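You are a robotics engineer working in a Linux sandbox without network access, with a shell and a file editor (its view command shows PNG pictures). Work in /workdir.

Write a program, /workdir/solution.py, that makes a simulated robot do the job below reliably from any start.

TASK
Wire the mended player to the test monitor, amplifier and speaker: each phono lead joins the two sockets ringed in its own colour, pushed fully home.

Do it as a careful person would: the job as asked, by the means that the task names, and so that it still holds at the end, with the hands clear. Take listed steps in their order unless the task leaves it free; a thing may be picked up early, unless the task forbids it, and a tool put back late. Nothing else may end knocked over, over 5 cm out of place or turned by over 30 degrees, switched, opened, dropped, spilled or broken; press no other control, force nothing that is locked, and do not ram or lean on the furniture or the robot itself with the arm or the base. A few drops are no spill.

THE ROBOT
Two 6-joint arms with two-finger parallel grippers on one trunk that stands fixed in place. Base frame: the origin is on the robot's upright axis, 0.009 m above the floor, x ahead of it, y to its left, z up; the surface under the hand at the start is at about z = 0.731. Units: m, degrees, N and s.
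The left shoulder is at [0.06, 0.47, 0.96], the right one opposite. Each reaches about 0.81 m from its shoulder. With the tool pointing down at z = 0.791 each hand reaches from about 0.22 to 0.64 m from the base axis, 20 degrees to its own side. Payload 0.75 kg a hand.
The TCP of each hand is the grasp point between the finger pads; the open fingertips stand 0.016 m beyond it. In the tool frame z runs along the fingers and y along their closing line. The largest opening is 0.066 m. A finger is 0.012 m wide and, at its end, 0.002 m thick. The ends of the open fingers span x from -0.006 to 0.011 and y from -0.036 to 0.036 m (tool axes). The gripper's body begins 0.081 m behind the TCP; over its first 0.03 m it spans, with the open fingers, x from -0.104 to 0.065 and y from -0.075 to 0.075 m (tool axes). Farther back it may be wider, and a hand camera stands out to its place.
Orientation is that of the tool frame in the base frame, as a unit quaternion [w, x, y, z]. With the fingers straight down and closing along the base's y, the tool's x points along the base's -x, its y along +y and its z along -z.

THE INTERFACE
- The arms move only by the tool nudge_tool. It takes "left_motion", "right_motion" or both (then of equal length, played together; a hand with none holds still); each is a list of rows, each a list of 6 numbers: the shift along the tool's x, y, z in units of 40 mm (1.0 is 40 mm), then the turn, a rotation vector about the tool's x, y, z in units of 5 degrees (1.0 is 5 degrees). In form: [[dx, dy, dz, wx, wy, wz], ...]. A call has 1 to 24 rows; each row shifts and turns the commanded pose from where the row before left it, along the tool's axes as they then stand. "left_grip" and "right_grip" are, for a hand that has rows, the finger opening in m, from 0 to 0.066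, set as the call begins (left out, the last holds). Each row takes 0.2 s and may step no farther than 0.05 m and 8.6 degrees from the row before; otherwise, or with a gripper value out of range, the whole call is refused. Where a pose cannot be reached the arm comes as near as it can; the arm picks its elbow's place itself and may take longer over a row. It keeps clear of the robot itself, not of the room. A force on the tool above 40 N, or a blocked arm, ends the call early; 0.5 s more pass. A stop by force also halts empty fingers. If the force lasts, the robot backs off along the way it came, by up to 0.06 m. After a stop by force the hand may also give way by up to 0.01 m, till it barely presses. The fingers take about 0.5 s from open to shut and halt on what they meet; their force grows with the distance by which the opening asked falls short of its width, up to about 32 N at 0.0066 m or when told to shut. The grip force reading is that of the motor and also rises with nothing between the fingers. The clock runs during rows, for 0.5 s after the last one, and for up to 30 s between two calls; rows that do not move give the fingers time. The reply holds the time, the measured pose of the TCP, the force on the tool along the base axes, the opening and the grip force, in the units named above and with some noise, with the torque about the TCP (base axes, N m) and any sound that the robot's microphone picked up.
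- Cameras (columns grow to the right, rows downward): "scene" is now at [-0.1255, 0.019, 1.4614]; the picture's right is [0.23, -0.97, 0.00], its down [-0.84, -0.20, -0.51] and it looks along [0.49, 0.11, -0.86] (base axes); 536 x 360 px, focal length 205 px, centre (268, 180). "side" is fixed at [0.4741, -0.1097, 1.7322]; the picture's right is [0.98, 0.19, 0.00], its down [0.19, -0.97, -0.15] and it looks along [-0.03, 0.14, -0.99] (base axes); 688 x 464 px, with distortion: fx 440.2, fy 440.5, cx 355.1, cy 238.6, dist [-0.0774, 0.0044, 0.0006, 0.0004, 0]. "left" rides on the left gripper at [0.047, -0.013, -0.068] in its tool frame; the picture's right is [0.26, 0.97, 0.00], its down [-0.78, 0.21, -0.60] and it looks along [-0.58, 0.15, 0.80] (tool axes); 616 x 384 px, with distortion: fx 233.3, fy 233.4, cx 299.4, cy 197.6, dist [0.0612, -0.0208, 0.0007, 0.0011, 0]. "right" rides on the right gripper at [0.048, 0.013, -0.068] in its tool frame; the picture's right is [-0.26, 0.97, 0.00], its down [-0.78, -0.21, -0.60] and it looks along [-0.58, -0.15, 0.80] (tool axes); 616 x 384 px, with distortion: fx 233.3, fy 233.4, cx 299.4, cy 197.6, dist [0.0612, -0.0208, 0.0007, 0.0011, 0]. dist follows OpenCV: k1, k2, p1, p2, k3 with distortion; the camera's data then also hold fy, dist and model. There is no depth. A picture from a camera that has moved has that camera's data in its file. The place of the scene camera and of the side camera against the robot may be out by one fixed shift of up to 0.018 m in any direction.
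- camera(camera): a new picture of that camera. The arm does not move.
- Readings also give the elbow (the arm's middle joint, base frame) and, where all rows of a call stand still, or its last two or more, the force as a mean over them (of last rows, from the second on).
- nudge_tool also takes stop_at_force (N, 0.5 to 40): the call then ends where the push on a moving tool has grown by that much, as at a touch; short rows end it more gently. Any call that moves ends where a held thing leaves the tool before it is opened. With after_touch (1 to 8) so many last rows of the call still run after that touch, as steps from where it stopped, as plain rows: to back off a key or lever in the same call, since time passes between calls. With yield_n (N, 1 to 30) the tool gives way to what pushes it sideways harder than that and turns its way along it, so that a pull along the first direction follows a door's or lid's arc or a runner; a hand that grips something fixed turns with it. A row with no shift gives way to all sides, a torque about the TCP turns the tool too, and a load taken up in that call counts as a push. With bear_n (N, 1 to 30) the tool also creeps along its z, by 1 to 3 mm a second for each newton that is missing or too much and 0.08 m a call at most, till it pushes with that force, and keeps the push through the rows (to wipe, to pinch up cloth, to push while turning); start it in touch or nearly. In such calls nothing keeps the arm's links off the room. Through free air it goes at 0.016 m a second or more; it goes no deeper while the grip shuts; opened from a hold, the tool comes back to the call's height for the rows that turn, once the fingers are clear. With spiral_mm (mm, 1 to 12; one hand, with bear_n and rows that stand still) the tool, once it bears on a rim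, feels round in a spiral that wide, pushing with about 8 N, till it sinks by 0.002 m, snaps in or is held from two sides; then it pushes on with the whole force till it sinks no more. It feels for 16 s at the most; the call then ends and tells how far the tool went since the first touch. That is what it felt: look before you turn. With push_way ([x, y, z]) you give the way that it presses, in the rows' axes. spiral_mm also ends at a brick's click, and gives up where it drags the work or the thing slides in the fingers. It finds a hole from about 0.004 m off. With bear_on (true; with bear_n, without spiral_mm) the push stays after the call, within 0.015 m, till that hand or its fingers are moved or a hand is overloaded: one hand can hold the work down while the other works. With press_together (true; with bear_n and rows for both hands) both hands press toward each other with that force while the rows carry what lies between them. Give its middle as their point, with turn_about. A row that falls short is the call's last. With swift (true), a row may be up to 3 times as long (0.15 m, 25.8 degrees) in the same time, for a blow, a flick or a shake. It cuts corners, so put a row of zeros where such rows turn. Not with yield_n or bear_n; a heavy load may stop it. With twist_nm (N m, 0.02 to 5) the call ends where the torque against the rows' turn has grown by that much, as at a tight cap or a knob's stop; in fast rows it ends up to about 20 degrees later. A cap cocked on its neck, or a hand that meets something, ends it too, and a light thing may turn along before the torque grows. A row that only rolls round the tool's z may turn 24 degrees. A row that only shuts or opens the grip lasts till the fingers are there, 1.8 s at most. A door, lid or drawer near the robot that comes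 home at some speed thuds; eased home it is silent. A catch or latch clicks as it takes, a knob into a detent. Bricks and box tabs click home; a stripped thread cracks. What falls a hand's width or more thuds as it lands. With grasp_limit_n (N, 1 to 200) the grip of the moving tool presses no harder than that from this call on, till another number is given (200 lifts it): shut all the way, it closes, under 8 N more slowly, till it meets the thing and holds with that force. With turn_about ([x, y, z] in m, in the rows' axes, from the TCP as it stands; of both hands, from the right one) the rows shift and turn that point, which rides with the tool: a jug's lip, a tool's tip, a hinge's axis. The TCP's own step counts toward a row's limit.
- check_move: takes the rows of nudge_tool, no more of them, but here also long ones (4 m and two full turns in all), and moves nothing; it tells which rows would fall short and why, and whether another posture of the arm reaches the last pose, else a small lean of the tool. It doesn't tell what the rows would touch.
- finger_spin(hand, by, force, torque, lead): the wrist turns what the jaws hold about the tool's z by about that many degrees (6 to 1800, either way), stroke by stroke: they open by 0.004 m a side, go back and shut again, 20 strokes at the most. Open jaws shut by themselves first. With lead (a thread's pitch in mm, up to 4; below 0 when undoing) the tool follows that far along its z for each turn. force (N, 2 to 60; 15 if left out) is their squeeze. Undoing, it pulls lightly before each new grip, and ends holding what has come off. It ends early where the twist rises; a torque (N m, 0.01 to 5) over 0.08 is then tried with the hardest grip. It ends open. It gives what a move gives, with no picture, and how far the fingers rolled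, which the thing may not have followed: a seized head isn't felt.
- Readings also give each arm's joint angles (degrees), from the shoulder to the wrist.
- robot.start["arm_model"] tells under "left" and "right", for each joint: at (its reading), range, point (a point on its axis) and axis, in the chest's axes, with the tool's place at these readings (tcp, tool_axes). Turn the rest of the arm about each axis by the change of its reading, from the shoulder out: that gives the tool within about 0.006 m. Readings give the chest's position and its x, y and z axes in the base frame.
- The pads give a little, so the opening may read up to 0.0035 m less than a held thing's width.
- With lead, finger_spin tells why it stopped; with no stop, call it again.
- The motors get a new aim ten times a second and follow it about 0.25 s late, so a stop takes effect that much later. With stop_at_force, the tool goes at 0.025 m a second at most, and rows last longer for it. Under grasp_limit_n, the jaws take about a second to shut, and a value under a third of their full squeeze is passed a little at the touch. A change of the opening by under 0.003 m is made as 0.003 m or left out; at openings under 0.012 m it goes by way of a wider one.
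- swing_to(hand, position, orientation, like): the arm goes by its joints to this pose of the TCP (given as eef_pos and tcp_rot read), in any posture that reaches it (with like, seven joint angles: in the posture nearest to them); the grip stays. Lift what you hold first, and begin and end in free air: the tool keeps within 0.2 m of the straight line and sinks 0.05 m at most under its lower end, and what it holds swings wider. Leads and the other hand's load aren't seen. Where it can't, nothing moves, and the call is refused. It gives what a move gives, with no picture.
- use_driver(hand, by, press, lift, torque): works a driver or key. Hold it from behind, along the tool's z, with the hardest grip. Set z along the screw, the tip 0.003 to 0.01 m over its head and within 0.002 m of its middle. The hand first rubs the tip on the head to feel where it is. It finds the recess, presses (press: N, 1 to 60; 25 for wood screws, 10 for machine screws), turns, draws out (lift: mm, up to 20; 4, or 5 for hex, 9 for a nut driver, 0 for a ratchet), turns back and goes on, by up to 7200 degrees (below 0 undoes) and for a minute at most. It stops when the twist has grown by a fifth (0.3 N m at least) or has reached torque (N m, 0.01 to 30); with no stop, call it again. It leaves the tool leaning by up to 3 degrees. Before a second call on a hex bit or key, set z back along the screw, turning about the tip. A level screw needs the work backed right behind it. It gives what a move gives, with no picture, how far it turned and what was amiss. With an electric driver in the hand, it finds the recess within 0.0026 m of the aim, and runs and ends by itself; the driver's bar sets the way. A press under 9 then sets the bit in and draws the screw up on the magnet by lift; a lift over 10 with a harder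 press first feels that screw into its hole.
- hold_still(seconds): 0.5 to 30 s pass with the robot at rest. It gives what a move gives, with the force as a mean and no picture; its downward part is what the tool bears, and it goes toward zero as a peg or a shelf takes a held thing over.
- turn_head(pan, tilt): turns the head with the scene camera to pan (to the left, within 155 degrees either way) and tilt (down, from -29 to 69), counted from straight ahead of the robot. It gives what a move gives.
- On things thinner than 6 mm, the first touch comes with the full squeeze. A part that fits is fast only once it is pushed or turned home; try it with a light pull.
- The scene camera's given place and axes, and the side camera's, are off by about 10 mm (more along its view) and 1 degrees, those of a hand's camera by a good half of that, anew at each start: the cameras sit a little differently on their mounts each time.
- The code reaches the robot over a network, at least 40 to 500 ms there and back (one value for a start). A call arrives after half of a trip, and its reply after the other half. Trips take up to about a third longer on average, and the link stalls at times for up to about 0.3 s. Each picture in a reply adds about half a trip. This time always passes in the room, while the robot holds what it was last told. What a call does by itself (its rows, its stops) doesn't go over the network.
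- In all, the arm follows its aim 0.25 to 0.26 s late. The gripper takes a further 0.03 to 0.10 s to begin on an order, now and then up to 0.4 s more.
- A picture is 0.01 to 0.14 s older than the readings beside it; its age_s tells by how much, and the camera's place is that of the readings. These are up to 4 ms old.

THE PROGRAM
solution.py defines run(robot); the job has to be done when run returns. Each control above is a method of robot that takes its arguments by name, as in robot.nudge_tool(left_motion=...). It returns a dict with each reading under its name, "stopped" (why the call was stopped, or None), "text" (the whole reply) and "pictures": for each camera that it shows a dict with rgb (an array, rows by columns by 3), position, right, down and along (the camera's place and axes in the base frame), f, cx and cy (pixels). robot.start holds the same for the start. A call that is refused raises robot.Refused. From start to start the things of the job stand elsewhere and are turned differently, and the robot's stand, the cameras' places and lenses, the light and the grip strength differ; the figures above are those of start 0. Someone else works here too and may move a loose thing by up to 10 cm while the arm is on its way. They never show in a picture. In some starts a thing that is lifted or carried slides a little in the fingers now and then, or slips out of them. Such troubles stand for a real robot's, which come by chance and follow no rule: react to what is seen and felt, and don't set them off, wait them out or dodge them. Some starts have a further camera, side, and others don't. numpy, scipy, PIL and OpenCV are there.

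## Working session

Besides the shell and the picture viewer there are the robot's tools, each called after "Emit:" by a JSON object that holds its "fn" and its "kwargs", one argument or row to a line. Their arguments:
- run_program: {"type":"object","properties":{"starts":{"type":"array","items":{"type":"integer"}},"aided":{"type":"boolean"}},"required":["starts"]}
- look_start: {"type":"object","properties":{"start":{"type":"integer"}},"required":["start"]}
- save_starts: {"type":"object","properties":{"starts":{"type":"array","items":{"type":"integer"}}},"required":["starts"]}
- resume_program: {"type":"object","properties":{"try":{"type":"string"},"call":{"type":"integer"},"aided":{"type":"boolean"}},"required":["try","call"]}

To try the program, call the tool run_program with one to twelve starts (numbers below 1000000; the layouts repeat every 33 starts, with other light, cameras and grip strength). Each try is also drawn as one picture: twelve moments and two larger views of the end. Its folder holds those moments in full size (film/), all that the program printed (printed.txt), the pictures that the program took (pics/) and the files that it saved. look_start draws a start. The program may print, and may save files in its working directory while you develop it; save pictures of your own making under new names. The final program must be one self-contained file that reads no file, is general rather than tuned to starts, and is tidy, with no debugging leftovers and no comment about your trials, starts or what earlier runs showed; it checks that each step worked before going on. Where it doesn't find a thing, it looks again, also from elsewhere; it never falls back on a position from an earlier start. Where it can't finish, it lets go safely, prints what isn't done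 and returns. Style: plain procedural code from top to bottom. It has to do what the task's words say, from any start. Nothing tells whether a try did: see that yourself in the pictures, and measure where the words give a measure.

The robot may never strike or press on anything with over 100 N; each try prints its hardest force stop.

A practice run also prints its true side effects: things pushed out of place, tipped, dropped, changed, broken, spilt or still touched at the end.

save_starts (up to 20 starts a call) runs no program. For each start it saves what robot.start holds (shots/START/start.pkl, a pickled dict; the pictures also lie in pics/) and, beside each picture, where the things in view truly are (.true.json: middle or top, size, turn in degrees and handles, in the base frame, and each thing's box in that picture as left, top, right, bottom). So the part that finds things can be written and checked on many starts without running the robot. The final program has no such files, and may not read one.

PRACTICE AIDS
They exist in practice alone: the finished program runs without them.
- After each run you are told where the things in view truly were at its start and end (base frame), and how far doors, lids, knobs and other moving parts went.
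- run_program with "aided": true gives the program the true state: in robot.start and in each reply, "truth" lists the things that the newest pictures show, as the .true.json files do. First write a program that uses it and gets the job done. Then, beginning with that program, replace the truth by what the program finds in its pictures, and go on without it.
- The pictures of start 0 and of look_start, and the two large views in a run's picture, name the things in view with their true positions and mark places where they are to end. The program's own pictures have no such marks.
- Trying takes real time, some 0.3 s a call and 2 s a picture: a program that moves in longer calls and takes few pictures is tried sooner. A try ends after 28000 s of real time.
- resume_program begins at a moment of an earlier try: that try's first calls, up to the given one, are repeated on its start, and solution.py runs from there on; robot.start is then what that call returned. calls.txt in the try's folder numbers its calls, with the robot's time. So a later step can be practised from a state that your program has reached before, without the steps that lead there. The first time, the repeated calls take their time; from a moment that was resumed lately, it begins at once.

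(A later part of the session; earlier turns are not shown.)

Emit:
{"fn": "run_program", "kwargs": {
  "starts": [2015,2018,2021,2024,2026,2027,2030,2033,2036,2039,2042,2044]
}}

```text
start 2015: the program ran to its end; ended at 1196 s after 762 calls; force stops 0; side effects: none; picture: runs/025_start2015/film.png
truly, at the start (base frame, m): yellow phono lead middle [0.286, 0.278, 0.737]; yellow phono plug middle [0.301, 0.14, 0.741], turned 14.0 degrees; yellow phono plug middle [0.344, 0.151, 0.741], turned 11.0 degrees; white phono lead middle [0.462, 0.261, 0.737]; white phono plug middle [0.407, 0.133, 0.741], turned 166.0 degrees; white phono plug middle [0.45, 0.122, 0.741], turned 166.0 degrees; red phono lead middle [0.345, -0.108, 0.737]; red phono plug middle [0.321, 0.031, 0.741], turned -22.0 degrees; red phono plug middle [0.362, 0.015, 0.741], turned 161.0 degrees; blue phono lead middle [0.321, -0.293, 0.737]; blue phono plug middle [0.253, -0.172, 0.741], turned -159.0 degrees; blue phono plug middle [0.294, -0.156, 0.741], turned -159.0 degrees; mended player middle [0.584, 0.067, 0.769], turned -92.0 degrees; test amplifier middle [0.575, -0.188, 0.778], turned -92.0 degrees; test monitor middle [0.588, 0.297, 0.831], turned -92.0 degrees; test speaker middle [0.567, -0.377, 0.836], turned -92.0 degrees
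truly, at the end (base frame, m): yellow phono lead middle [0.352, 0.218, 0.75]; yellow phono plug middle [0.484, 0.146, 0.771], turned -115.0 degrees; yellow phono plug middle [0.486, 0.266, 0.77], turned -50.0 degrees; white phono lead middle [0.364, 0.005, 0.752]; white phono plug middle [0.473, -0.114, 0.771], turned 88.0 degrees; white phono plug middle [0.48, 0.056, 0.77], turned -89.0 degrees; red phono lead middle [0.391, -0.122, 0.753]; red phono plug middle [0.47, -0.173, 0.77], turned 93.0 degrees; red phono plug middle [0.478, -0.004, 0.77], turned -96.0 degrees; blue phono lead middle [0.352, -0.324, 0.752]; blue phono plug middle [0.467, -0.254, 0.77], turned 94.0 degrees; blue phono plug middle [0.465, -0.363, 0.77], turned -139.0 degrees; test speaker middle [0.568, -0.377, 0.836], turned -92.0 degrees; test monitor middle [0.588, 0.297, 0.831], turned -92.0 degrees; test amplifier middle [0.575, -0.188, 0.778], turned -92.0 degrees; blue cloth middle [0.542, 0.688, 0.755], its own corners [[0.67, 0.635, 0.735], [0.627, 0.712, 0.735], [0.48, 0.754, 0.735], [0.408, 0.613, 0.757]], 28% lying open

start 2018: the program ran to its end; ended at 1403 s after 813 calls; force stops 0; side effects: none; picture: runs/025_start2018/film.png
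truly, at the start (base frame, m): yellow phono lead middle [0.296, 0.171, 0.745]; yellow phono plug middle [0.305, 0.032, 0.749], turned 12.0 degrees; yellow phono plug middle [0.348, 0.041, 0.749], turned 9.0 degrees; white phono lead middle [0.404, 0.095, 0.745]; white phono plug middle [0.461, -0.032, 0.749], turned -146.0 degrees; white phono plug middle [0.497, -0.008, 0.749], turned 29.0 degrees; red phono lead middle [0.517, -0.32, 0.745]; red phono plug middle [0.484, -0.185, 0.749], turned 3.0 degrees; red phono plug middle [0.528, -0.181, 0.749], turned -171.0 degrees; blue phono lead middle [0.221, -0.15, 0.726]; blue phono plug middle [0.258, -0.019, 0.749], turned 152.0 degrees; blue phono plug middle [0.297, -0.04, 0.749], turned 150.0 degrees; test monitor middle [0.611, 0.321, 0.839], turned -84.0 degrees; mended player middle [0.64, 0.093, 0.777], turned -84.0 degrees
truly, at the end (base frame, m): yellow phono lead middle [0.404, 0.227, 0.759]; yellow phono plug middle [0.515, 0.275, 0.779], turned 101.0 degrees; yellow phono plug middle [0.53, 0.157, 0.778], turned -62.0 degrees; white phono lead middle [0.418, -0.027, 0.758]; white phono plug middle [0.557, -0.103, 0.778], turned 86.0 degrees; white phono plug middle [0.54, 0.067, 0.778], turned -78.0 degrees; red phono lead middle [0.426, -0.088, 0.759]; red phono plug middle [0.546, 0.008, 0.778], turned -86.0 degrees; red phono plug middle [0.564, -0.163, 0.779], turned -81.0 degrees; blue phono lead middle [0.444, -0.315, 0.759]; blue phono plug middle [0.574, -0.243, 0.778], turned -91.0 degrees; blue phono plug middle [0.581, -0.356, 0.778], turned 96.0 degrees; test monitor middle [0.611, 0.321, 0.839], turned -84.0 degrees; test speaker middle [0.685, -0.356, 0.844], turned -84.0 degrees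; blue cloth middle [0.508, 0.701, 0.764], its own corners [[0.642, 0.668, 0.743], [0.589, 0.737, 0.743], [0.437, 0.757, 0.743], [0.387, 0.607, 0.765]], 28% lying open

start 2021: the program ran to its end; ended at 1932 s after 966 calls; force stops 0; side effects: none; picture: runs/025_start2021/film.png
truly, at the start (base frame, m): yellow phono lead middle [0.338, 0.154, 0.745]; yellow phono plug middle [0.24, 0.055, 0.749], turned -37.0 degrees; yellow phono plug middle [0.276, 0.029, 0.749], turned -44.0 degrees; white phono lead middle [0.412, 0.157, 0.747]; white phono plug middle [0.347, 0.049, 0.749], turned 161.0 degrees; white phono plug middle [0.388, 0.035, 0.749], turned -20.0 degrees; red phono lead middle [0.286, -0.148, 0.746]; red phono plug middle [0.332, -0.016, 0.749], turned 152.0 degrees; red phono plug middle [0.371, -0.037, 0.749], turned -29.0 degrees; blue phono lead middle [0.273, -0.279, 0.745]; blue phono plug middle [0.238, -0.143, 0.749], turned -133.0 degrees; blue phono plug middle [0.293, -0.142, 0.749], turned 11.0 degrees; test amplifier middle [0.555, -0.173, 0.786], turned -91.0 degrees; test speaker middle [0.549, -0.368, 0.844], turned -93.0 degrees; mended player middle [0.559, 0.082, 0.777], turned -91.0 degrees; test monitor middle [0.535, 0.319, 0.839], turned -87.0 degrees
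truly, at the end (base frame, m): yellow phono lead middle [0.376, 0.183, 0.758]; yellow phono plug middle [0.436, 0.278, 0.779], turned -86.0 degrees; yellow phono plug middle [0.457, 0.159, 0.778], turned 79.0 degrees; white phono lead middle [0.367, 0.05, 0.758]; white phono plug middle [0.451, -0.102, 0.778], turned 88.0 degrees; white phono plug middle [0.456, 0.07, 0.778], turned 84.0 degrees; red phono lead middle [0.364, -0.125, 0.762]; red phono plug middle [0.451, -0.163, 0.778], turned -93.0 degrees; red phono plug middle [0.455, 0.009, 0.778], turned -91.0 degrees; blue phono lead middle [0.356, -0.267, 0.758]; blue phono plug middle [0.45, -0.243, 0.778], turned -94.0 degrees; blue phono plug middle [0.447, -0.354, 0.779], turned 85.0 degrees; test speaker middle [0.55, -0.369, 0.844], turned -93.0 degrees; test monitor middle [0.535, 0.319, 0.839], turned -87.0 degrees; test amplifier middle [0.556, -0.174, 0.786], turned -90.0 degrees

start 2024: the program ran to its end; ended at 5974 s after 2768 calls; force stops 0; side effects: none; picture: runs/025_start2024/film.png
truly, at the start (base frame, m): yellow phono lead middle [0.45, 0.023, 0.745]; yellow phono plug middle [0.385, -0.1, 0.749], turned -20.0 degrees; yellow phono plug middle [0.427, -0.114, 0.749], turned -20.0 degrees; white phono lead middle [0.366, 0.199, 0.745]; white phono plug middle [0.354, 0.06, 0.749], turned -175.0 degrees; white phono plug middle [0.398, 0.063, 0.749], turned 0.0 degrees; red phono lead middle [0.35, -0.346, 0.745]; red phono plug middle [0.375, -0.209, 0.749], turned -22.0 degrees; red phono plug middle [0.416, -0.224, 0.749], turned 167.0 degrees; blue phono lead middle [0.39, -0.268, 0.749]; blue phono plug middle [0.291, -0.173, 0.749], turned -143.0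 degrees; blue phono plug middle [0.327, -0.147, 0.749], turned -145.0 degrees; test speaker middle [0.583, -0.445, 0.844], turned -85.0 degrees; mended player middle [0.549, -0.002, 0.778], turned -85.0 degrees; test amplifier middle [0.57, -0.256, 0.786], turned -85.0 degrees; test monitor middle [0.526, 0.227, 0.839], turned -85.0 degrees
truly, at the end (base frame, m): yellow phono lead middle [0.389, -0.002, 0.762]; yellow phono plug middle [0.41, -0.169, 0.751], turned 110.0 degrees; yellow phono plug middle [0.428, 0.184, 0.778], turned 95.0 degrees; white phono lead middle [0.342, -0.145, 0.765]; white phono plug middle [0.46, -0.194, 0.778], turned 90.0 degrees; white phono plug middle [0.438, -0.042, 0.778], turned -75.0 degrees; red phono lead middle [0.335, -0.206, 0.771]; red phono plug middle [0.449, -0.101, 0.778], turned 135.0 degrees; red phono plug middle [0.465, -0.254, 0.778], turned -160.0 degrees; blue phono lead middle [0.414, -0.287, 0.764]; blue phono plug middle [0.477, -0.433, 0.779], turned 89.0 degrees; blue phono plug middle [0.469, -0.332, 0.779], turned 93.0 degrees; test speaker middle [0.581, -0.443, 0.844], turned -89.0 degrees; test monitor middle [0.526, 0.227, 0.839], turned -85.0 degrees; blue cloth middle [0.435, 0.61, 0.764], its own corners [[0.568, 0.572, 0.743], [0.517, 0.644, 0.743], [0.366, 0.668, 0.743], [0.311, 0.519, 0.765]], 28% lying open; test amplifier middle [0.571, -0.256, 0.786], turned -86.0 degrees
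Not done: no plug is home in the player's yellow socket.

start 2026: the program ran to its end; ended at 1718 s after 1002 calls; force stops 0; side effects: none; picture: runs/025_start2026/film.png
truly, at the start (base frame, m): yellow phono lead middle [0.332, 0.154, 0.741]; yellow phono plug middle [0.322, 0.015, 0.745], turned 4.0 degrees; yellow phono plug middle [0.366, 0.02, 0.745], turned 1.0 degrees; white phono lead middle [0.438, 0.24, 0.741]; white phono plug middle [0.44, 0.101, 0.745], turned -169.0 degrees; white phono plug middle [0.483, 0.108, 0.745], turned 6.0 degrees; red phono lead middle [0.505, -0.282, 0.742]; red phono plug middle [0.43, -0.166, 0.745], turned 27.0 degrees; red phono plug middle [0.471, -0.146, 0.745], turned 23.0 degrees; blue phono lead middle [0.431, -0.293, 0.743]; blue phono plug middle [0.326, -0.198, 0.745], turned -141.0 degrees; blue phono plug middle [0.362, -0.174, 0.745], turned -143.0 degrees; test monitor middle [0.583, 0.291, 0.835], turned -86.0 degrees; mended player middle [0.604, 0.062, 0.773], turned -86.0 degrees
truly, at the end (base frame, m): yellow phono lead middle [0.383, 0.138, 0.756]; yellow phono plug middle [0.485, 0.248, 0.775], turned 79.0 degrees; yellow phono plug middle [0.496, 0.13, 0.775], turned 91.0 degrees; white phono lead middle [0.414, -0.005, 0.762]; white phono plug middle [0.502, 0.04, 0.775], turned -72.0 degrees; white phono plug middle [0.513, -0.125, 0.776], turned 99.0 degrees; red phono lead middle [0.474, -0.178, 0.774]; red phono plug middle [0.516, -0.185, 0.775], turned 94.0 degrees; red phono plug middle [0.507, -0.021, 0.775], turned 97.0 degrees; blue phono lead middle [0.444, -0.36, 0.755]; blue phono plug middle [0.532, -0.374, 0.775], turned 93.0 degrees;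 blue phono plug middle [0.519, -0.264, 0.774], turned 93.0 degrees; test monitor middle [0.583, 0.291, 0.835], turned -86.0 degrees; test speaker middle [0.635, -0.379, 0.84], turned -87.0 degrees; blue cloth middle [0.494, 0.675, 0.76], its own corners [[0.627, 0.636, 0.739], [0.577, 0.708, 0.739], [0.426, 0.733, 0.739], [0.37, 0.585, 0.761]], 28% lying open

start 2027: the program ran to its end; ended at 1894 s after 1046 calls; force stops 2, the hardest at 47 N; side effects: tv monitor was pushed out of place; picture: runs/025_start2027/film.png
truly, at the start (base frame, m): yellow phono lead middle [0.372, 0.06, 0.752]; yellow phono plug middle [0.275, -0.04, 0.755], turned -36.0 degrees; yellow phono plug middle [0.311, -0.065, 0.755], turned -39.0 degrees; white phono lead middle [0.454, 0.016, 0.752]; white phono plug middle [0.401, -0.113, 0.755], turned 167.0 degrees; white phono plug middle [0.443, -0.123, 0.755], turned 167.0 degrees; red phono lead middle [0.4, -0.368, 0.752]; red phono plug middle [0.354, -0.24, 0.755], turned -168.0 degrees; red phono plug middle [0.397, -0.231, 0.755], turned -158.0 degrees; blue phono lead middle [0.336, -0.468, 0.752]; blue phono plug middle [0.323, -0.33, 0.755], turned 177.0 degrees; blue phono plug middle [0.367, -0.332, 0.755], turned 177.0 degrees; test amplifier middle [0.557, -0.323, 0.793], turned -95.0 degrees; test speaker middle [0.525, -0.513, 0.851], turned -94.0 degrees; test monitor middle [0.576, 0.163, 0.846], turned -95.0 degrees; mended player middle [0.58, -0.069, 0.784], turned -95.0 degrees
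truly, at the end (base frame, m): yellow phono lead middle [0.375, 0.118, 0.758]; yellow phono plug middle [0.416, 0.138, 0.755], turned 116.0 degrees; yellow phono plug middle [0.484, 0.014, 0.785], turned 81.0 degrees; white phono lead middle [0.342, -0.151, 0.771]; white phono plug middle [0.46, -0.243, 0.785], turned 84.0 degrees; white phono plug middle [0.476, -0.077, 0.785], turned 85.0 degrees; red phono lead middle [0.389, -0.295, 0.773]; red phono plug middle [0.47, -0.137, 0.785], turned 94.0 degrees; red phono plug middle [0.454, -0.303, 0.785], turned 91.0 degrees; blue phono lead middle [0.337, -0.435, 0.764]; blue phono plug middle [0.446, -0.382, 0.785], turned 135.0 degrees; blue phono plug middle [0.429, -0.49, 0.785], turned -99.0 degrees; test monitor middle [0.455, 0.497, 0.846], turned -171.0 degrees; test speaker middle [0.531, -0.511, 0.851], turned -96.0 degrees; test amplifier middle [0.558, -0.323, 0.793], turned -96.0 degrees; blue cloth middle [0.575, 0.561, 0.766], its own corners [[0.698, 0.494, 0.75], [0.66, 0.572, 0.75], [0.514, 0.633, 0.75], [0.434, 0.502, 0.75]], 28% lying open
Not done: no plug is home in the monitor's yellow socket.

start 2030: the program ran to its end; ended at 1231 s after 768 calls; force stops 0; side effects: none; picture: runs/025_start2030/film.png
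truly, at the start (base frame, m): yellow phono lead middle [0.33, 0.285, 0.745]; yellow phono plug middle [0.369, 0.151, 0.748], turned 89.0 degrees; yellow phono plug middle [0.409, 0.17, 0.748], turned 11.0 degrees; white phono lead middle [0.39, 0.134, 0.744]; white phono plug middle [0.437, 0.003, 0.748], turned -149.0 degrees; white phono plug middle [0.475, 0.024, 0.748], turned 23.0 degrees; red phono lead middle [0.514, -0.342, 0.744]; red phono plug middle [0.495, -0.22, 0.748], turned 22.0 degrees; red phono plug middle [0.535, -0.203, 0.748], turned -154.0 degrees; blue phono lead middle [0.287, -0.191, 0.744]; blue phono plug middle [0.331, -0.059, 0.748], turned 153.0 degrees; blue phono plug middle [0.37, -0.079, 0.748], turned 153.0 degrees; mended player middle [0.643, 0.066, 0.776], turned -86.0 degrees; test monitor middle [0.625, 0.295, 0.838], turned -86.0 degrees
truly, at the end (base frame, m): yellow phono lead middle [0.433, 0.237, 0.759]; yellow phono plug middle [0.526, 0.253, 0.778], turned 111.0 degrees; yellow phono plug middle [0.535, 0.135, 0.777], turned -64.0 degrees; white phono lead middle [0.428, -0.044, 0.756]; white phono plug middle [0.54, 0.045, 0.777], turned -65.0 degrees; white phono plug middle [0.552, -0.125, 0.777], turned 87.0 degrees; red phono lead middle [0.422, -0.092, 0.76]; red phono plug middle [0.545, -0.015, 0.778], turned -88.0 degrees; red phono plug middle [0.556, -0.185, 0.777], turned -93.0 degrees; blue phono lead middle [0.432, -0.337, 0.758]; blue phono plug middle [0.561, -0.265, 0.778], turned -80.0 degrees; blue phono plug middle [0.568, -0.373, 0.777], turned 115.0 degrees; test monitor middle [0.625, 0.295, 0.838], turned -86.0 degrees; test speaker middle [0.672, -0.377, 0.843], turned -87.0 degrees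; blue cloth middle [0.539, 0.68, 0.763], its own corners [[0.672, 0.64, 0.742], [0.622, 0.712, 0.742], [0.472, 0.739, 0.742], [0.414, 0.591, 0.764]], 28% lying open

start 2033: the program ran to its end; ended at 1110 s after 721 calls; force stops 0; side effects: none; picture: runs/025_start2033/film.png
truly, at the start (base frame, m): yellow phono lead middle [0.375, 0.118, 0.751]; yellow phono plug middle [0.436, 0.025, 0.755], turned 3.0 degrees; yellow phono plug middle [0.48, 0.028, 0.755], turned 3.0 degrees; white phono lead middle [0.403, 0.265, 0.751]; white phono plug middle [0.38, 0.128, 0.755], turned -180.0 degrees; white phono plug middle [0.424, 0.128, 0.755], turned -4.0 degrees; red phono lead middle [0.44, -0.182, 0.752]; red phono plug middle [0.406, -0.046, 0.755], turned 11.0 degrees; red phono plug middle [0.449, -0.045, 0.755], turned -3.0 degrees; blue phono lead middle [0.388, -0.244, 0.751]; blue phono plug middle [0.306, -0.131, 0.755], turned -152.0 degrees; blue phono plug middle [0.345, -0.112, 0.755], turned 12.0 degrees; mended player middle [0.593, 0.117, 0.783], turned -85.0 degrees; test monitor middle [0.562, 0.361, 0.845], turned -81.0 degrees; test amplifier middle [0.614, -0.137, 0.792], turned -85.0 degrees; test speaker middle [0.628, -0.327, 0.85], turned -85.0 degrees
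truly, at the end (base frame, m): yellow phono lead middle [0.385, 0.194, 0.765]; yellow phono plug middle [0.484, 0.184, 0.784], turned 90.0 degrees; yellow phono plug middle [0.467, 0.311, 0.784], turned -81.0 degrees; white phono lead middle [0.381, 0.003, 0.767]; white phono plug middle [0.491, 0.093, 0.784], turned 89.0 degrees; white phono plug middle [0.504, -0.075, 0.784], turned 94.0 degrees; red phono lead middle [0.387, -0.064, 0.764]; red phono plug middle [0.509, -0.135, 0.784], turned -113.0 degrees; red phono plug middle [0.497, 0.033, 0.784], turned -86.0 degrees; blue phono lead middle [0.427, -0.304, 0.774]; blue phono plug middle [0.526, -0.325, 0.784], turned 93.0 degrees; blue phono plug middle [0.516, -0.215, 0.784], turned 99.0 degrees; test monitor middle [0.562, 0.361, 0.845], turned -81.0 degrees; test speaker middle [0.63, -0.327, 0.85], turned -85.0 degrees; blue cloth middle [0.479, 0.729, 0.769], its own corners [[0.612, 0.691, 0.749], [0.561, 0.763, 0.749], [0.41, 0.787, 0.749], [0.355, 0.638, 0.771]], 28% lying open

start 2036: the program ran to its end; ended at 1380 s after 854 calls; force stops 0; side effects: none; picture: runs/025_start2036/film.png
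truly, at the start (base frame, m): yellow phono lead middle [0.396, 0.147, 0.74]; yellow phono plug middle [0.401, 0.022, 0.742], turned -12.0 degrees; yellow phono plug middle [0.444, 0.013, 0.742], turned -12.0 degrees; white phono lead middle [0.381, 0.279, 0.739]; white phono plug middle [0.422, 0.146, 0.742], turned -152.0 degrees; white phono plug middle [0.461, 0.165, 0.742], turned 22.0 degrees; red phono lead middle [0.477, -0.213, 0.739]; red phono plug middle [0.477, -0.074, 0.742], turned -12.0 degrees; red phono plug middle [0.52, -0.081, 0.742], turned 172.0 degrees; blue phono lead middle [0.456, -0.307, 0.74]; blue phono plug middle [0.438, -0.169, 0.742], turned 178.0 degrees; blue phono plug middle [0.483, -0.17, 0.742], turned -2.0 degrees; test monitor middle [0.581, 0.373, 0.833], turned -68.0 degrees; test amplifier middle [0.657, -0.131, 0.78], turned -84.0 degrees; mended player middle [0.632, 0.123, 0.771], turned -84.0 degrees; test speaker middle [0.673, -0.32, 0.838], turned -84.0 degrees
truly, at the end (base frame, m): yellow phono lead middle [0.394, 0.197, 0.751]; yellow phono plug middle [0.522, 0.188, 0.772], turned -7.0 degrees; yellow phono plug middle [0.501, 0.302, 0.772], turned 107.0 degrees; white phono lead middle [0.42, 0.004, 0.76]; white phono plug middle [0.547, -0.071, 0.773], turned -80.0 degrees; white phono plug middle [0.531, 0.098, 0.772], turned -89.0 degrees; red phono lead middle [0.416, -0.043, 0.755]; red phono plug middle [0.537, 0.039, 0.772], turned -88.0 degrees; red phono plug middle [0.553, -0.13, 0.772], turned 105.0 degrees; blue phono lead middle [0.459, -0.314, 0.752]; blue phono plug middle [0.569, -0.319, 0.772], turned 97.0 degrees; blue phono plug middle [0.561, -0.211, 0.772], turned 103.0 degrees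; test monitor middle [0.581, 0.373, 0.833], turned -68.0 degrees; test speaker middle [0.673, -0.32, 0.838], turned -84.0 degrees

start 2039: the program ran to its end; ended at 1264 s after 800 calls; force stops 0; side effects: none; picture: runs/025_start2039/film.png
truly, at the start (base frame, m): yellow phono lead middle [0.287, 0.361, 0.751]; yellow phono plug middle [0.307, 0.223, 0.755], turned 16.0 degrees; yellow phono plug middle [0.349, 0.236, 0.755], turned 13.0 degrees; white phono lead middle [0.438, 0.159, 0.751]; white phono plug middle [0.427, 0.02, 0.755], turned -174.0 degrees; white phono plug middle [0.471, 0.023, 0.755], turned 1.0 degrees; red phono lead middle [0.383, -0.16, 0.751]; red phono plug middle [0.313, -0.04, 0.755], turned 19.0 degrees; red phono plug middle [0.354, -0.024, 0.755], turned -155.0 degrees; blue phono lead middle [0.502, -0.343, 0.752]; blue phono plug middle [0.443, -0.217, 0.755], turned -163.0 degrees; blue phono plug middle [0.486, -0.204, 0.755], turned 16.0 degrees; test monitor middle [0.55, 0.355, 0.845], turned -71.0 degrees; mended player middle [0.601, 0.103, 0.783], turned -86.0 degrees
truly, at the end (base frame, m): yellow phono lead middle [0.347, 0.212, 0.764]; yellow phono plug middle [0.493, 0.172, 0.784], turned -79.0 degrees; yellow phono plug middle [0.466, 0.289, 0.785], turned 6.0 degrees; white phono lead middle [0.386, -0.008, 0.767]; white phono plug middle [0.499, 0.082, 0.785], turned 88.0 degrees; white phono plug middle [0.508, -0.089, 0.784], turned 88.0 degrees; red phono lead middle [0.38, -0.08, 0.775]; red phono plug middle [0.503, 0.022, 0.785], turned 94.0 degrees; red phono plug middle [0.512, -0.148, 0.785], turned 98.0 degrees; blue phono lead middle [0.423, -0.336, 0.771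]; blue phono plug middle [0.518, -0.229, 0.785], turned 94.0 degrees; blue phono plug middle [0.525, -0.336, 0.785], turned 92.0 degrees; test monitor middle [0.55, 0.355, 0.845], turned -71.0 degrees; test speaker middle [0.629, -0.34, 0.85], turned -87.0 degrees; blue cloth middle [0.496, 0.717, 0.77], its own corners [[0.629, 0.677, 0.749], [0.579, 0.749, 0.749], [0.428, 0.776, 0.749], [0.371, 0.628, 0.771]], 28% lying open

start 2042: the program ran to its end; ended at 1406 s after 894 calls; force stops 0; side effects: none; picture: runs/025_start2042/film.png
truly, at the start (base frame, m): yellow phono lead middle [0.345, 0.205, 0.739]; yellow phono plug middle [0.294, 0.076, 0.743], turned -13.0 degrees; yellow phono plug middle [0.337, 0.066, 0.743], turned -16.0 degrees; white phono lead middle [0.466, 0.297, 0.739]; white phono plug middle [0.452, 0.17, 0.743], turned 164.0 degrees; white phono plug middle [0.494, 0.157, 0.743], turned -19.0 degrees; red phono lead middle [0.482, -0.219, 0.739]; red phono plug middle [0.425, -0.093, 0.743], turned 15.0 degrees; red phono plug middle [0.467, -0.081, 0.743], turned 15.0 degrees; blue phono lead middle [0.313, -0.178, 0.739]; blue phono plug middle [0.256, -0.051, 0.743], turned -164.0 degrees; blue phono plug middle [0.298, -0.04, 0.743], turned -164.0 degrees; test amplifier middle [0.617, -0.177, 0.78], turned -92.0 degrees; mended player middle [0.625, 0.078, 0.771], turned -92.0 degrees; test monitor middle [0.628, 0.308, 0.833], turned -92.0 degrees; test speaker middle [0.595, -0.374, 0.838], turned -97.0 degrees
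truly, at the end (base frame, m): yellow phono lead middle [0.416, 0.252, 0.754]; yellow phono plug middle [0.528, 0.275, 0.773], turned -120.0 degrees; yellow phono plug middle [0.524, 0.158, 0.772], turned -71.0 degrees; white phono lead middle [0.483, -0.034, 0.751]; white phono plug middle [0.514, -0.097, 0.773], turned -91.0 degrees; white phono plug middle [0.521, 0.067, 0.773], turned -99.0 degrees; red phono lead middle [0.49, -0.15, 0.755]; red phono plug middle [0.519, 0.007, 0.773], turned 88.0 degrees; red phono plug middle [0.509, -0.157, 0.772], turned 87.0 degrees; blue phono lead middle [0.383, -0.297, 0.751]; blue phono plug middle [0.502, -0.333, 0.773], turned -100.0 degrees; blue phono plug middle [0.503, -0.237, 0.772], turned 95.0 degrees; test speaker middle [0.6, -0.366, 0.838], turned -103.0 degrees; test monitor middle [0.63, 0.308, 0.833], turned -91.0 degrees; test amplifier middle [0.613, -0.174, 0.78], turned -94.0 degrees

start 2044: the program ran to its end; ended at 1299 s after 781 calls; force stops 0; side effects: none; picture: runs/025_start2044/film.png
truly, at the start (base frame, m): yellow phono lead middle [0.322, 0.163, 0.752]; yellow phono plug middle [0.259, 0.038, 0.756], turned -19.0 degrees; yellow phono plug middle [0.301, 0.025, 0.756], turned -22.0 degrees; white phono lead middle [0.414, 0.168, 0.752]; white phono plug middle [0.395, 0.03, 0.756], turned -178.0 degrees; white phono plug middle [0.439, 0.031, 0.756], turned -3.0 degrees; red phono lead middle [0.506, -0.184, 0.752]; red phono plug middle [0.423, -0.072, 0.756], turned 27.0 degrees; red phono plug middle [0.462, -0.052, 0.756], turned 27.0 degrees; blue phono lead middle [0.434, -0.304, 0.752]; blue phono plug middle [0.331, -0.21, 0.756], turned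 -141.0 degrees; blue phono plug middle [0.366, -0.182, 0.756], turned -141.0 degrees; test amplifier middle [0.612, -0.196, 0.794], turned -86.0 degrees; test speaker middle [0.614, -0.391, 0.851], turned -87.0 degrees; mended player middle [0.592, 0.058, 0.784], turned -86.0 degrees; test monitor middle [0.561, 0.298, 0.846], turned -82.0 degrees
truly, at the end (base frame, m): yellow phono lead middle [0.371, 0.218, 0.766]; yellow phono plug middle [0.466, 0.25, 0.786], turned 119.0 degrees; yellow phono plug middle [0.484, 0.129, 0.785], turned 69.0 degrees; white phono lead middle [0.377, -0.055, 0.768]; white phono plug middle [0.491, 0.038, 0.785], turned 26.0 degrees; white phono plug middle [0.503, -0.133, 0.786], turned 102.0 degrees; red phono lead middle [0.454, -0.18, 0.773]; red phono plug middle [0.507, -0.193, 0.786], turned 93.0 degrees; red phono plug middle [0.495, -0.022, 0.785], turned 97.0 degrees; blue phono lead middle [0.444, -0.348, 0.769]; blue phono plug middle [0.517, -0.384, 0.786], turned 92.0 degrees; blue phono plug middle [0.513, -0.273, 0.786], turned 90.0 degrees; test monitor middle [0.561, 0.298, 0.846], turned -82.0 degrees; test speaker middle [0.621, -0.391, 0.851], turned -88.0 degrees; blue cloth middle [0.482, 0.67, 0.771], its own corners [[0.615, 0.632, 0.75], [0.564, 0.704, 0.75], [0.414, 0.728, 0.75], [0.357, 0.58, 0.772]], 28% lying open; test amplifier middle [0.613, -0.196, 0.793], turned -86.0 degrees
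```

```bash
cd /workdir; ls runs/025_start2027 | head; cat tmp/v.py; cat tmp/d3.py; grep -n -i "force\|stop" runs/025_start2027/calls.txt | head -20; sed -n 1,5p runs/025_start2027/calls.txt | cut -c1-300
```

```text
calls.txt
film
film.png
pics
printed.txt
solution.py
import sys,cv2,numpy as np,glob
T=[]
for a in sys.argv[1:]:
    r,ids=a.split('=');run,s=r.split(':')
    for i in ids.split(','):
        f=glob.glob(f'runs/{run}_start{s}/film/{i[1:]}_*.png')[0] if i[0]=='f' else (glob.glob(f'runs/{run}_start{s}/pics/{i}.png')+glob.glob(f'runs/{run}_start{s}/pics/{i.zfill(3)}_*.png'))[0]
        im=cv2.imread(f)
        if 'left' in f or 'right' in f: im=im[::-1,::-1]
        im=cv2.resize(np.ascontiguousarray(im),(616,384));cv2.putText(im,f'{r} {i}',(3,14),0,0.5,(255,255,0),1);T.append(im)
T+=[0*T[0]]*(len(T)%2)
cv2.imwrite('tmp/a.png',np.vstack([np.hstack(T[i:i+2]) for i in range(0,len(T),2)]))
import sys,glob,json,os,numpy as np
d='runs/'+sys.argv[1].replace(':','_start')
F=sorted([f for f in glob.glob(d+'/pics/*.json') if '/000_' not in f],key=lambda f:int(os.path.basename(f).split('_')[0]))
C=[l.split() for l in open(d+'/calls.txt')];C=[c for c in C if c[3]=='camera']
last=None
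for f,c in zip(F,C):
    j=json.load(open(f));p=np.array(j['position'])
    if float(c[1])>float(sys.argv[2]) and p[2]<float(sys.argv[3]):
        print(('\n%ss '%c[1] if last is None or float(c[1])-last>30 else '')+os.path.basename(f)[:-5].replace('_left','L').replace('_right','R')+'(%d,%d,%d)'%tuple(p*1000),end=' ');last=float(c[1])
1 5.0 s nudge_tool
2 5.2 s camera
3 10.8 s nudge_tool
4 12.0 s nudge_tool
5 12.2 s camera
```

View /workdir/runs/025_start2027/film.png

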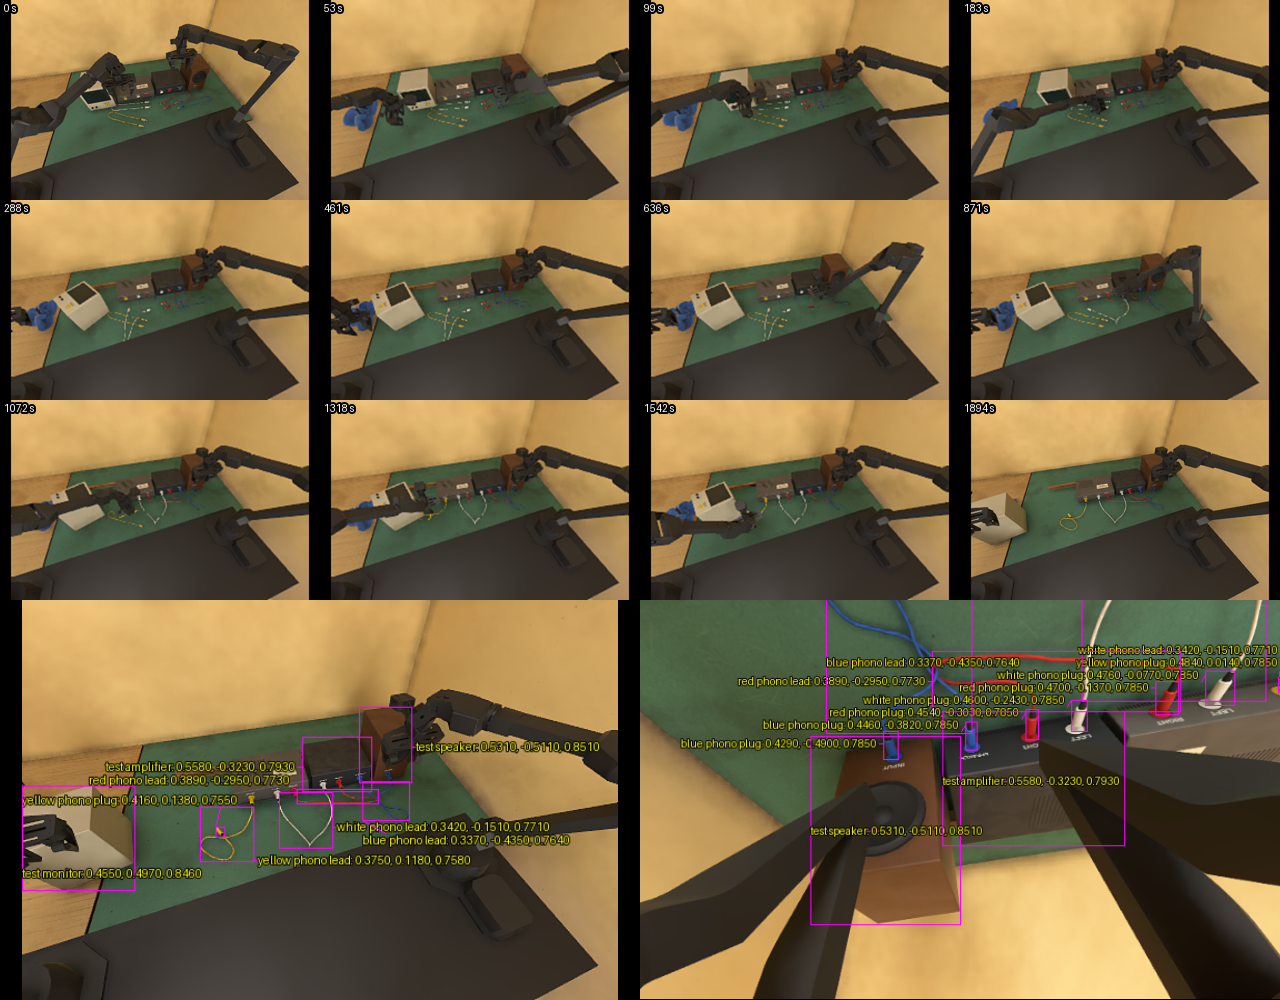

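```bash
cd /workdir && awk '$2>165 && $2<330 {printf "%s:%s%s ", $1,$2,($4=="camera"?"C":($4=="nudge_tool"?"":$4))}' runs/025_start2027/calls.txt; echo; python3 tmp/d3.py 025:2027 120 2 | cut -c1-1500 | head -3; cat runs/025_start2027/printed.txt; ls runs/025_start2027/film; cat dev/p1_base.py
```

```text
63:168.3 64:170.1 65:171.2 66:171.4C 67:172.9 68:175.1 69:176.2 70:176.4C 71:178.1 72:179.5 73:180.8 74:182.6 75:182.8C 76:184.4 77:186.3 78:186.5C 79:192.0 80:193.9 81:195.8 82:197.8 83:199.7 84:201.7 85:203.6 86:205.5 87:207.4 88:209.3 89:211.3 90:213.2 91:215.2 92:217.1 93:219.0 94:220.9 95:222.8 96:224.8 97:226.8 98:228.7 99:231.6 100:232.9 101:234.1 102:235.2 103:236.3 104:237.4 105:238.5 106:239.7 107:240.8 108:243.3 109:245.6 110:247.0 111:248.9 112:254.4 113:257.8 114:259.5hold_still 115:260.9 116:261.1C 117:264.7 118:264.9C 119:269.9 120:270.1C 121:274.1 122:275.8hold_still 123:276.0C 124:279.4 125:281.1hold_still 126:281.4C 127:288.2 128:289.9hold_still 129:295.1 130:295.3C 131:298.7 132:298.9C 133:306.0 134:306.9 135:307.2C 136:310.9 137:311.1C 138:315.1 139:315.4C 140:320.6 141:320.8C 

120.1s 066L(283,406,963) 068L(333,425,956) 072R(309,-39,956) 075R(309,-190,960) 077R(282,-410,965) 080R(334,-427,955) 086L(375,-23,826) 091L(374,-27,801) 097L(374,-25,784) 100L(373,-23,825) 
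261.1s 144L(276,109,871) 146L(366,33,886) 149L(360,84,912) 152L(343,158,963) 155L(315,256,963) 160R(333,-147,952) 162R(334,-288,955) 166R(309,-38,957) 168R(309,-190,961) 170R(282,-410,964) 172R(334,-427,955) 177R(306,-418,830) 181R(299,-419,802) 187R(303,-420,787) 191R(301,-420,832) 210R(320,-384,883) 215R(322,-386,818) 217R(329,-363,818) 
Not done: no plug is home in the monitor's yellow socket.
00_0s.png
01_53s.png
02_99s.png
03_183s.png
04_288s.png
05_461s.png
06_636s.png
07_871s.png
08_1072s.png
09_1318s.png
10_1542s.png
11_1894s.png
"""Plug four phono leads into the sockets ringed in their own colours.

The hand cameras find the rings, which also serve to calibrate the arms. Then one plug after another is
found on the mat, taken by its barrel, measured in the fingers, lined up and pushed in till it snaps home.
"""
import collections
import itertools

import cv2
import numpy as np
from scipy.optimize import least_squares
from scipy.spatial.transform import Rotation

HANDS = ("left", "right")
SIDE = {"left": 1, "right": -1}
UP = np.array([0.0, 0.0, 1.0])

# The arms. Joint angles are in radians and counted the same way on both sides.
SHOULDER = {hand: np.array([0.06, 0.47 * SIDE[hand], 0.96]) for hand in HANDS}
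UPPER_ARM, FOREARM, WRIST_TO_TCP = 0.30585, 0.300, 0.19974
CRANK = np.arctan2(0.05955, 0.300)
JOINT_MIN = np.radians([-170, -35, 22, -168, -100, -168])
JOINT_MAX = np.radians([170, 67, 160, 168, 120, 168])
STICTION = np.radians([0.30, 0.68, 0.50, 0.10, 0.12, 0.10])
STIFFNESS = np.array([70, 265, 260, 60, 130, 10])

# What is known about each arm: command, last reading and calibration.
ARM = {hand: {} for hand in HANDS}


# ---------------------------------------------------------------- geometry

def about(axis, angle):
    """Rotation matrix (or a stack of them) about the x, y or z axis."""
    i, j = {"x": (1, 2), "y": (2, 0), "z": (0, 1)}[axis]
    matrix = np.zeros(np.shape(angle) + (3, 3)) + np.eye(3)
    matrix[..., i, i] = matrix[..., j, j] = np.cos(angle)
    matrix[..., j, i] = np.sin(angle)
    matrix[..., i, j] = -np.sin(angle)
    return matrix


def from_rotvec(vector):
    return Rotation.from_rotvec(vector).as_matrix()


def to_rotvec(matrix):
    return Rotation.from_matrix(matrix).as_rotvec()


def length(vector):
    return np.linalg.norm(vector, axis=-1)


def unit(vector):
    return vector / length(vector)[..., None]


def wrap(angle):
    return (angle + np.pi) % (2 * np.pi) - np.pi


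def cheapest(options):
    """The one of these tuples that begins with the lowest cost."""
    return min(options, key=lambda option: option[0], default=None)


def direction(heading, rise=0.0):
    return np.array([np.cos(heading) * np.cos(rise), np.sin(heading) * np.cos(rise), np.sin(rise)])


def tool_axes(heading, lean, roll=0.0):
    """Fingers pointing down, leaned toward the heading and rolled about it (both in degrees)."""
    return about("z", heading) @ about("x", np.radians(roll)) @ about("y", np.pi - np.radians(lean))


# -------------------------------------------------------------- kinematics

def chain(hand, joints):
    """Elbow, wrist, TCP and tool axes for one set of joint angles or a stack of them."""
    q = np.moveaxis(joints, -1, 0)
    waist = about("z", q[0])
    forearm = waist @ about("y", q[1] + q[2])
    axes = forearm @ about("z", q[3]) @ about("y", q[4]) @ about("z", q[5])
    elbow = SHOULDER[hand] + UPPER_ARM * (waist @ about("y", q[1] + CRANK))[..., 2]
    wrist = elbow + FOREARM * forearm[..., 2]
    return elbow, wrist, wrist + WRIST_TO_TCP * axes[..., 2], axes


def forward(hand, joints):
    """The TCP and the tool axes at these joint angles."""
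    return chain(hand, joints)[2:]


def jacobian(hand, joints):
    """How the tool shifts and turns with each joint."""
    tcp, axes = forward(hand, joints + 1e-5 * np.eye(7, 6))
    return np.c_[tcp[:6] - tcp[6], to_rotvec(axes[:6] @ axes[6].T)].T / 1e-5


def joint_step(hand, joints, shift, turn):
    """The small joint motion for this shift of the TCP; the turn gives way at a straight wrist."""
    weights = np.array([1, 1, 1, 0.05, 0.05, 0.05])
    weighted = jacobian(hand, joints) * weights[:, None]
    damping = np.diag([1e-6, 1e-6, 1e-6, 4e-5, 1e-6, 1e-6])
    return np.linalg.solve(weighted.T @ weighted + damping, weighted.T @ (np.r_[shift, turn] * weights))


def inverse(hand, tcp, axes, like):
    """The joint angles for one pose or a stack of them, with the wrist the same way round as in like."""
    wrist = tcp - WRIST_TO_TCP * axes[..., 2] - SHOULDER[hand]
    span = length(wrist).clip(0.1, UPPER_ARM + FOREARM - 1e-6)
    at_shoulder = np.arccos((UPPER_ARM ** 2 + span ** 2 - FOREARM ** 2) / (2 * UPPER_ARM * span))
    at_elbow = np.arccos((UPPER_ARM ** 2 + FOREARM ** 2 - span ** 2) / (2 * UPPER_ARM * FOREARM))
    waist = np.arctan2(wrist[..., 1], wrist[..., 0])
    shoulder = np.arccos(unit(wrist)[..., 2]) - at_shoulder - CRANK
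    elbow = np.pi - at_elbow + CRANK
    rest = np.moveaxis(about("y", -shoulder - elbow) @ about("z", -waist) @ axes, (-2, -1), (0, 1))
    sign = np.copysign(1, rest[0, 2] * np.cos(like[..., 3]) + rest[1, 2] * np.sin(like[..., 3]))
    roll, twist = np.arctan2(sign * rest[1, 2], sign * rest[0, 2]), np.arctan2(sign * rest[2, 1], -sign * rest[2, 0])
    bend = sign * np.arccos(rest[2, 2].clip(-1, 1))
    return like + wrap(np.stack([waist, shoulder, elbow, roll, bend, twist], -1) - like)


def shifted(hand, joints, shift):
    """The joint angles that put the tool this much farther on."""
    tcp, axes = forward(hand, joints)
    return inverse(hand, tcp + shift, axes, joints)


def postures(hand, tcp, axes):
    """The sets of joint angles within the limits that reach this pose."""
    joints = inverse(hand, tcp, axes, np.zeros(6))
    flipped = wrap(joints * [1, 1, 1, 1, -1, 1] + [0, 0, 0, np.pi, 0, np.pi])
    return [q for q in (joints, flipped) if np.all((q > JOINT_MIN) & (q < JOINT_MAX))]


def corrected(hand, errors, joints, tcp, axes):
    """The true pose behind a reading, given six joint offsets, the reading's shift and the gripper's turn."""
    tcp, axes = forward(hand, inverse(hand, tcp + errors[6:9], axes, joints) + errors[:6])
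    return tcp, axes @ from_rotvec(errors[9:12])


def tool_pose(hand):
    """Where the tool truly is now."""
    arm = ARM[hand]
    return corrected(hand, arm["errors"], arm["joints"], arm["tcp"], arm["axes"])


def true_joints(hand):
    return ARM[hand]["joints"] + ARM[hand]["errors"][:6]


# ------------------------------------------------------------------ motion

def take_reading(hand, reply):
    """Note what a reply tells of an arm, and count the snaps heard."""
    arm, tcp = ARM[hand], np.array(reply[hand + "_eef_pos"])
    axes = Rotation.from_quat(np.roll(reply[hand + "_tcp_rot"], -1)).as_matrix()
    angles = np.radians(np.delete(reply[hand + "_joint angles"], 2)) * np.where([1, 0, 0, 1, 0, 1], -SIDE[hand], 1)
    arm.update(tcp=tcp, axes=axes, angles=angles, joints=inverse(hand, tcp + arm["errors"][6:9], axes, angles),
               force=np.array(reply[hand + "_force"]), opening=reply[hand + "_gripper_width"],
               snaps=arm["snaps"] + ("snap" in reply["text"]))


def restart_command(hand, reply):
    """Take the command to be where the arm has come to rest, as at the start and after a call cut short."""
    take_reading(hand, reply)
    arm = ARM[hand]
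    arm.update(command=(arm["tcp"], arm["axes"]), aim=arm["joints"], preload=np.zeros(6))


def lag(hand):
    """How far the TCP trails its aim; the soft arm shows any pull on it this way."""
    return forward(hand, ARM[hand]["aim"])[0] - forward(hand, ARM[hand]["joints"])[0]


def drive(robot, hand, aims, grip=None, pause=0, lead=8):
    """Run the motors through these angles, leading each joint by its stiction. False if cut short."""
    arm = ARM[hand]
    rows = []
    for aim in aims:
        arm["preload"] = np.clip(arm["preload"] + lead * (aim - arm["aim"]), -STICTION, STICTION)
        old_tcp, old_axes = arm["command"]
        tcp, axes = forward(hand, shifted(hand, aim, -arm["errors"][6:9]) + arm["preload"])
        turn = to_rotvec(old_axes.T @ axes)
        parts = 1 + int(max(length(tcp - old_tcp) / 0.045, length(turn) / 0.145))
        for part in range(parts):
            shift = (tcp - old_tcp) @ old_axes @ from_rotvec(turn * part / parts)
            rows.append((np.r_[shift / 0.04, np.degrees(turn) / 5] / parts).tolist())
        arm.update(command=(tcp, axes), aim=aim)
    rows += [[0.0] * 6] * pause
    fingers = {} if grip is None else {hand + "_grip": grip}
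    for first in range(0, len(rows), 24):
        reply = robot.nudge_tool(**{hand + "_motion": rows[first:first + 24]}, **fingers)
        take_reading(hand, reply)
        arm["blocked"] = any(word in str(reply["stopped"]) for word in ("blocked", "force"))
        if reply["stopped"] or "out of reach" in reply["text"]:
            restart_command(hand, robot.hold_still(seconds=1.5))
            return False
    return True


def ease_off(robot, hand):
    """Let the aim come back to where the arm stands, so that it no longer pushes or pulls."""
    arm = ARM[hand]
    arm["preload"] = np.zeros(6)
    drive(robot, hand, np.linspace(arm["aim"], arm["joints"], 4), pause=2, lead=0)
```

```bash
cd /workdir && rm -f tmp/a.png && ls runs/025_start2027/pics | sed -n 1,400p | grep png | tr '\n' ' ' | cut -c1-900; echo; cat runs/025_start2027/pics/100_left.json; echo; python3 tmp/v.py 025:2027=86,97,100,144,146,149,f03,f04
```

```text
000_left.png 000_right.png 000_scene.png 000_side.png 003_left.png 007_left.png 009_left.png 012_right.png 016_right.png 019_right.png 022_left.png 024_left.png 027_left.png 029_left.png 032_left.png 036_right.png 040_right.png 043_right.png 045_right.png 048_right.png 050_right.png 055_left.png 057_left.png 061_left.png 063_left.png 066_left.png 068_left.png 072_right.png 075_right.png 077_right.png 080_right.png 086_left.png 091_left.png 097_left.png 1004_left.png 1006_left.png 100_left.png 1016_left.png 1018_left.png 1021_left.png 1023_left.png 1025_left.png 1030_right.png 1032_right.png 1034_right.png 1037_right.png 1039_right.png 1041_right.png 1044_right.png 1046_right.png 1049_right.png 1051_right.png 1053_right.png 1055_right.png 1057_right.png 1059_right.png 1063_left.png 1066_left.png 1069_left.png 1071_left.png 1073_left.png 1076_left.png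 1079_left.png 1081_left.png 1083_left.

{"position": [0.3737, -0.0239, 0.8253], "right": [0.9453, 0.29, -0.1493], "down": [0.2054, -0.1738, 0.9631], "along": [0.2534, -0.9411, -0.2238], "f": 233.3, "cx": 299.4, "cy": 197.6, "fy": 233.4, "dist": [0.0612, -0.0208, 0.0007, 0.0011, 0], "model": "radial", "age_s": 0.104}
```

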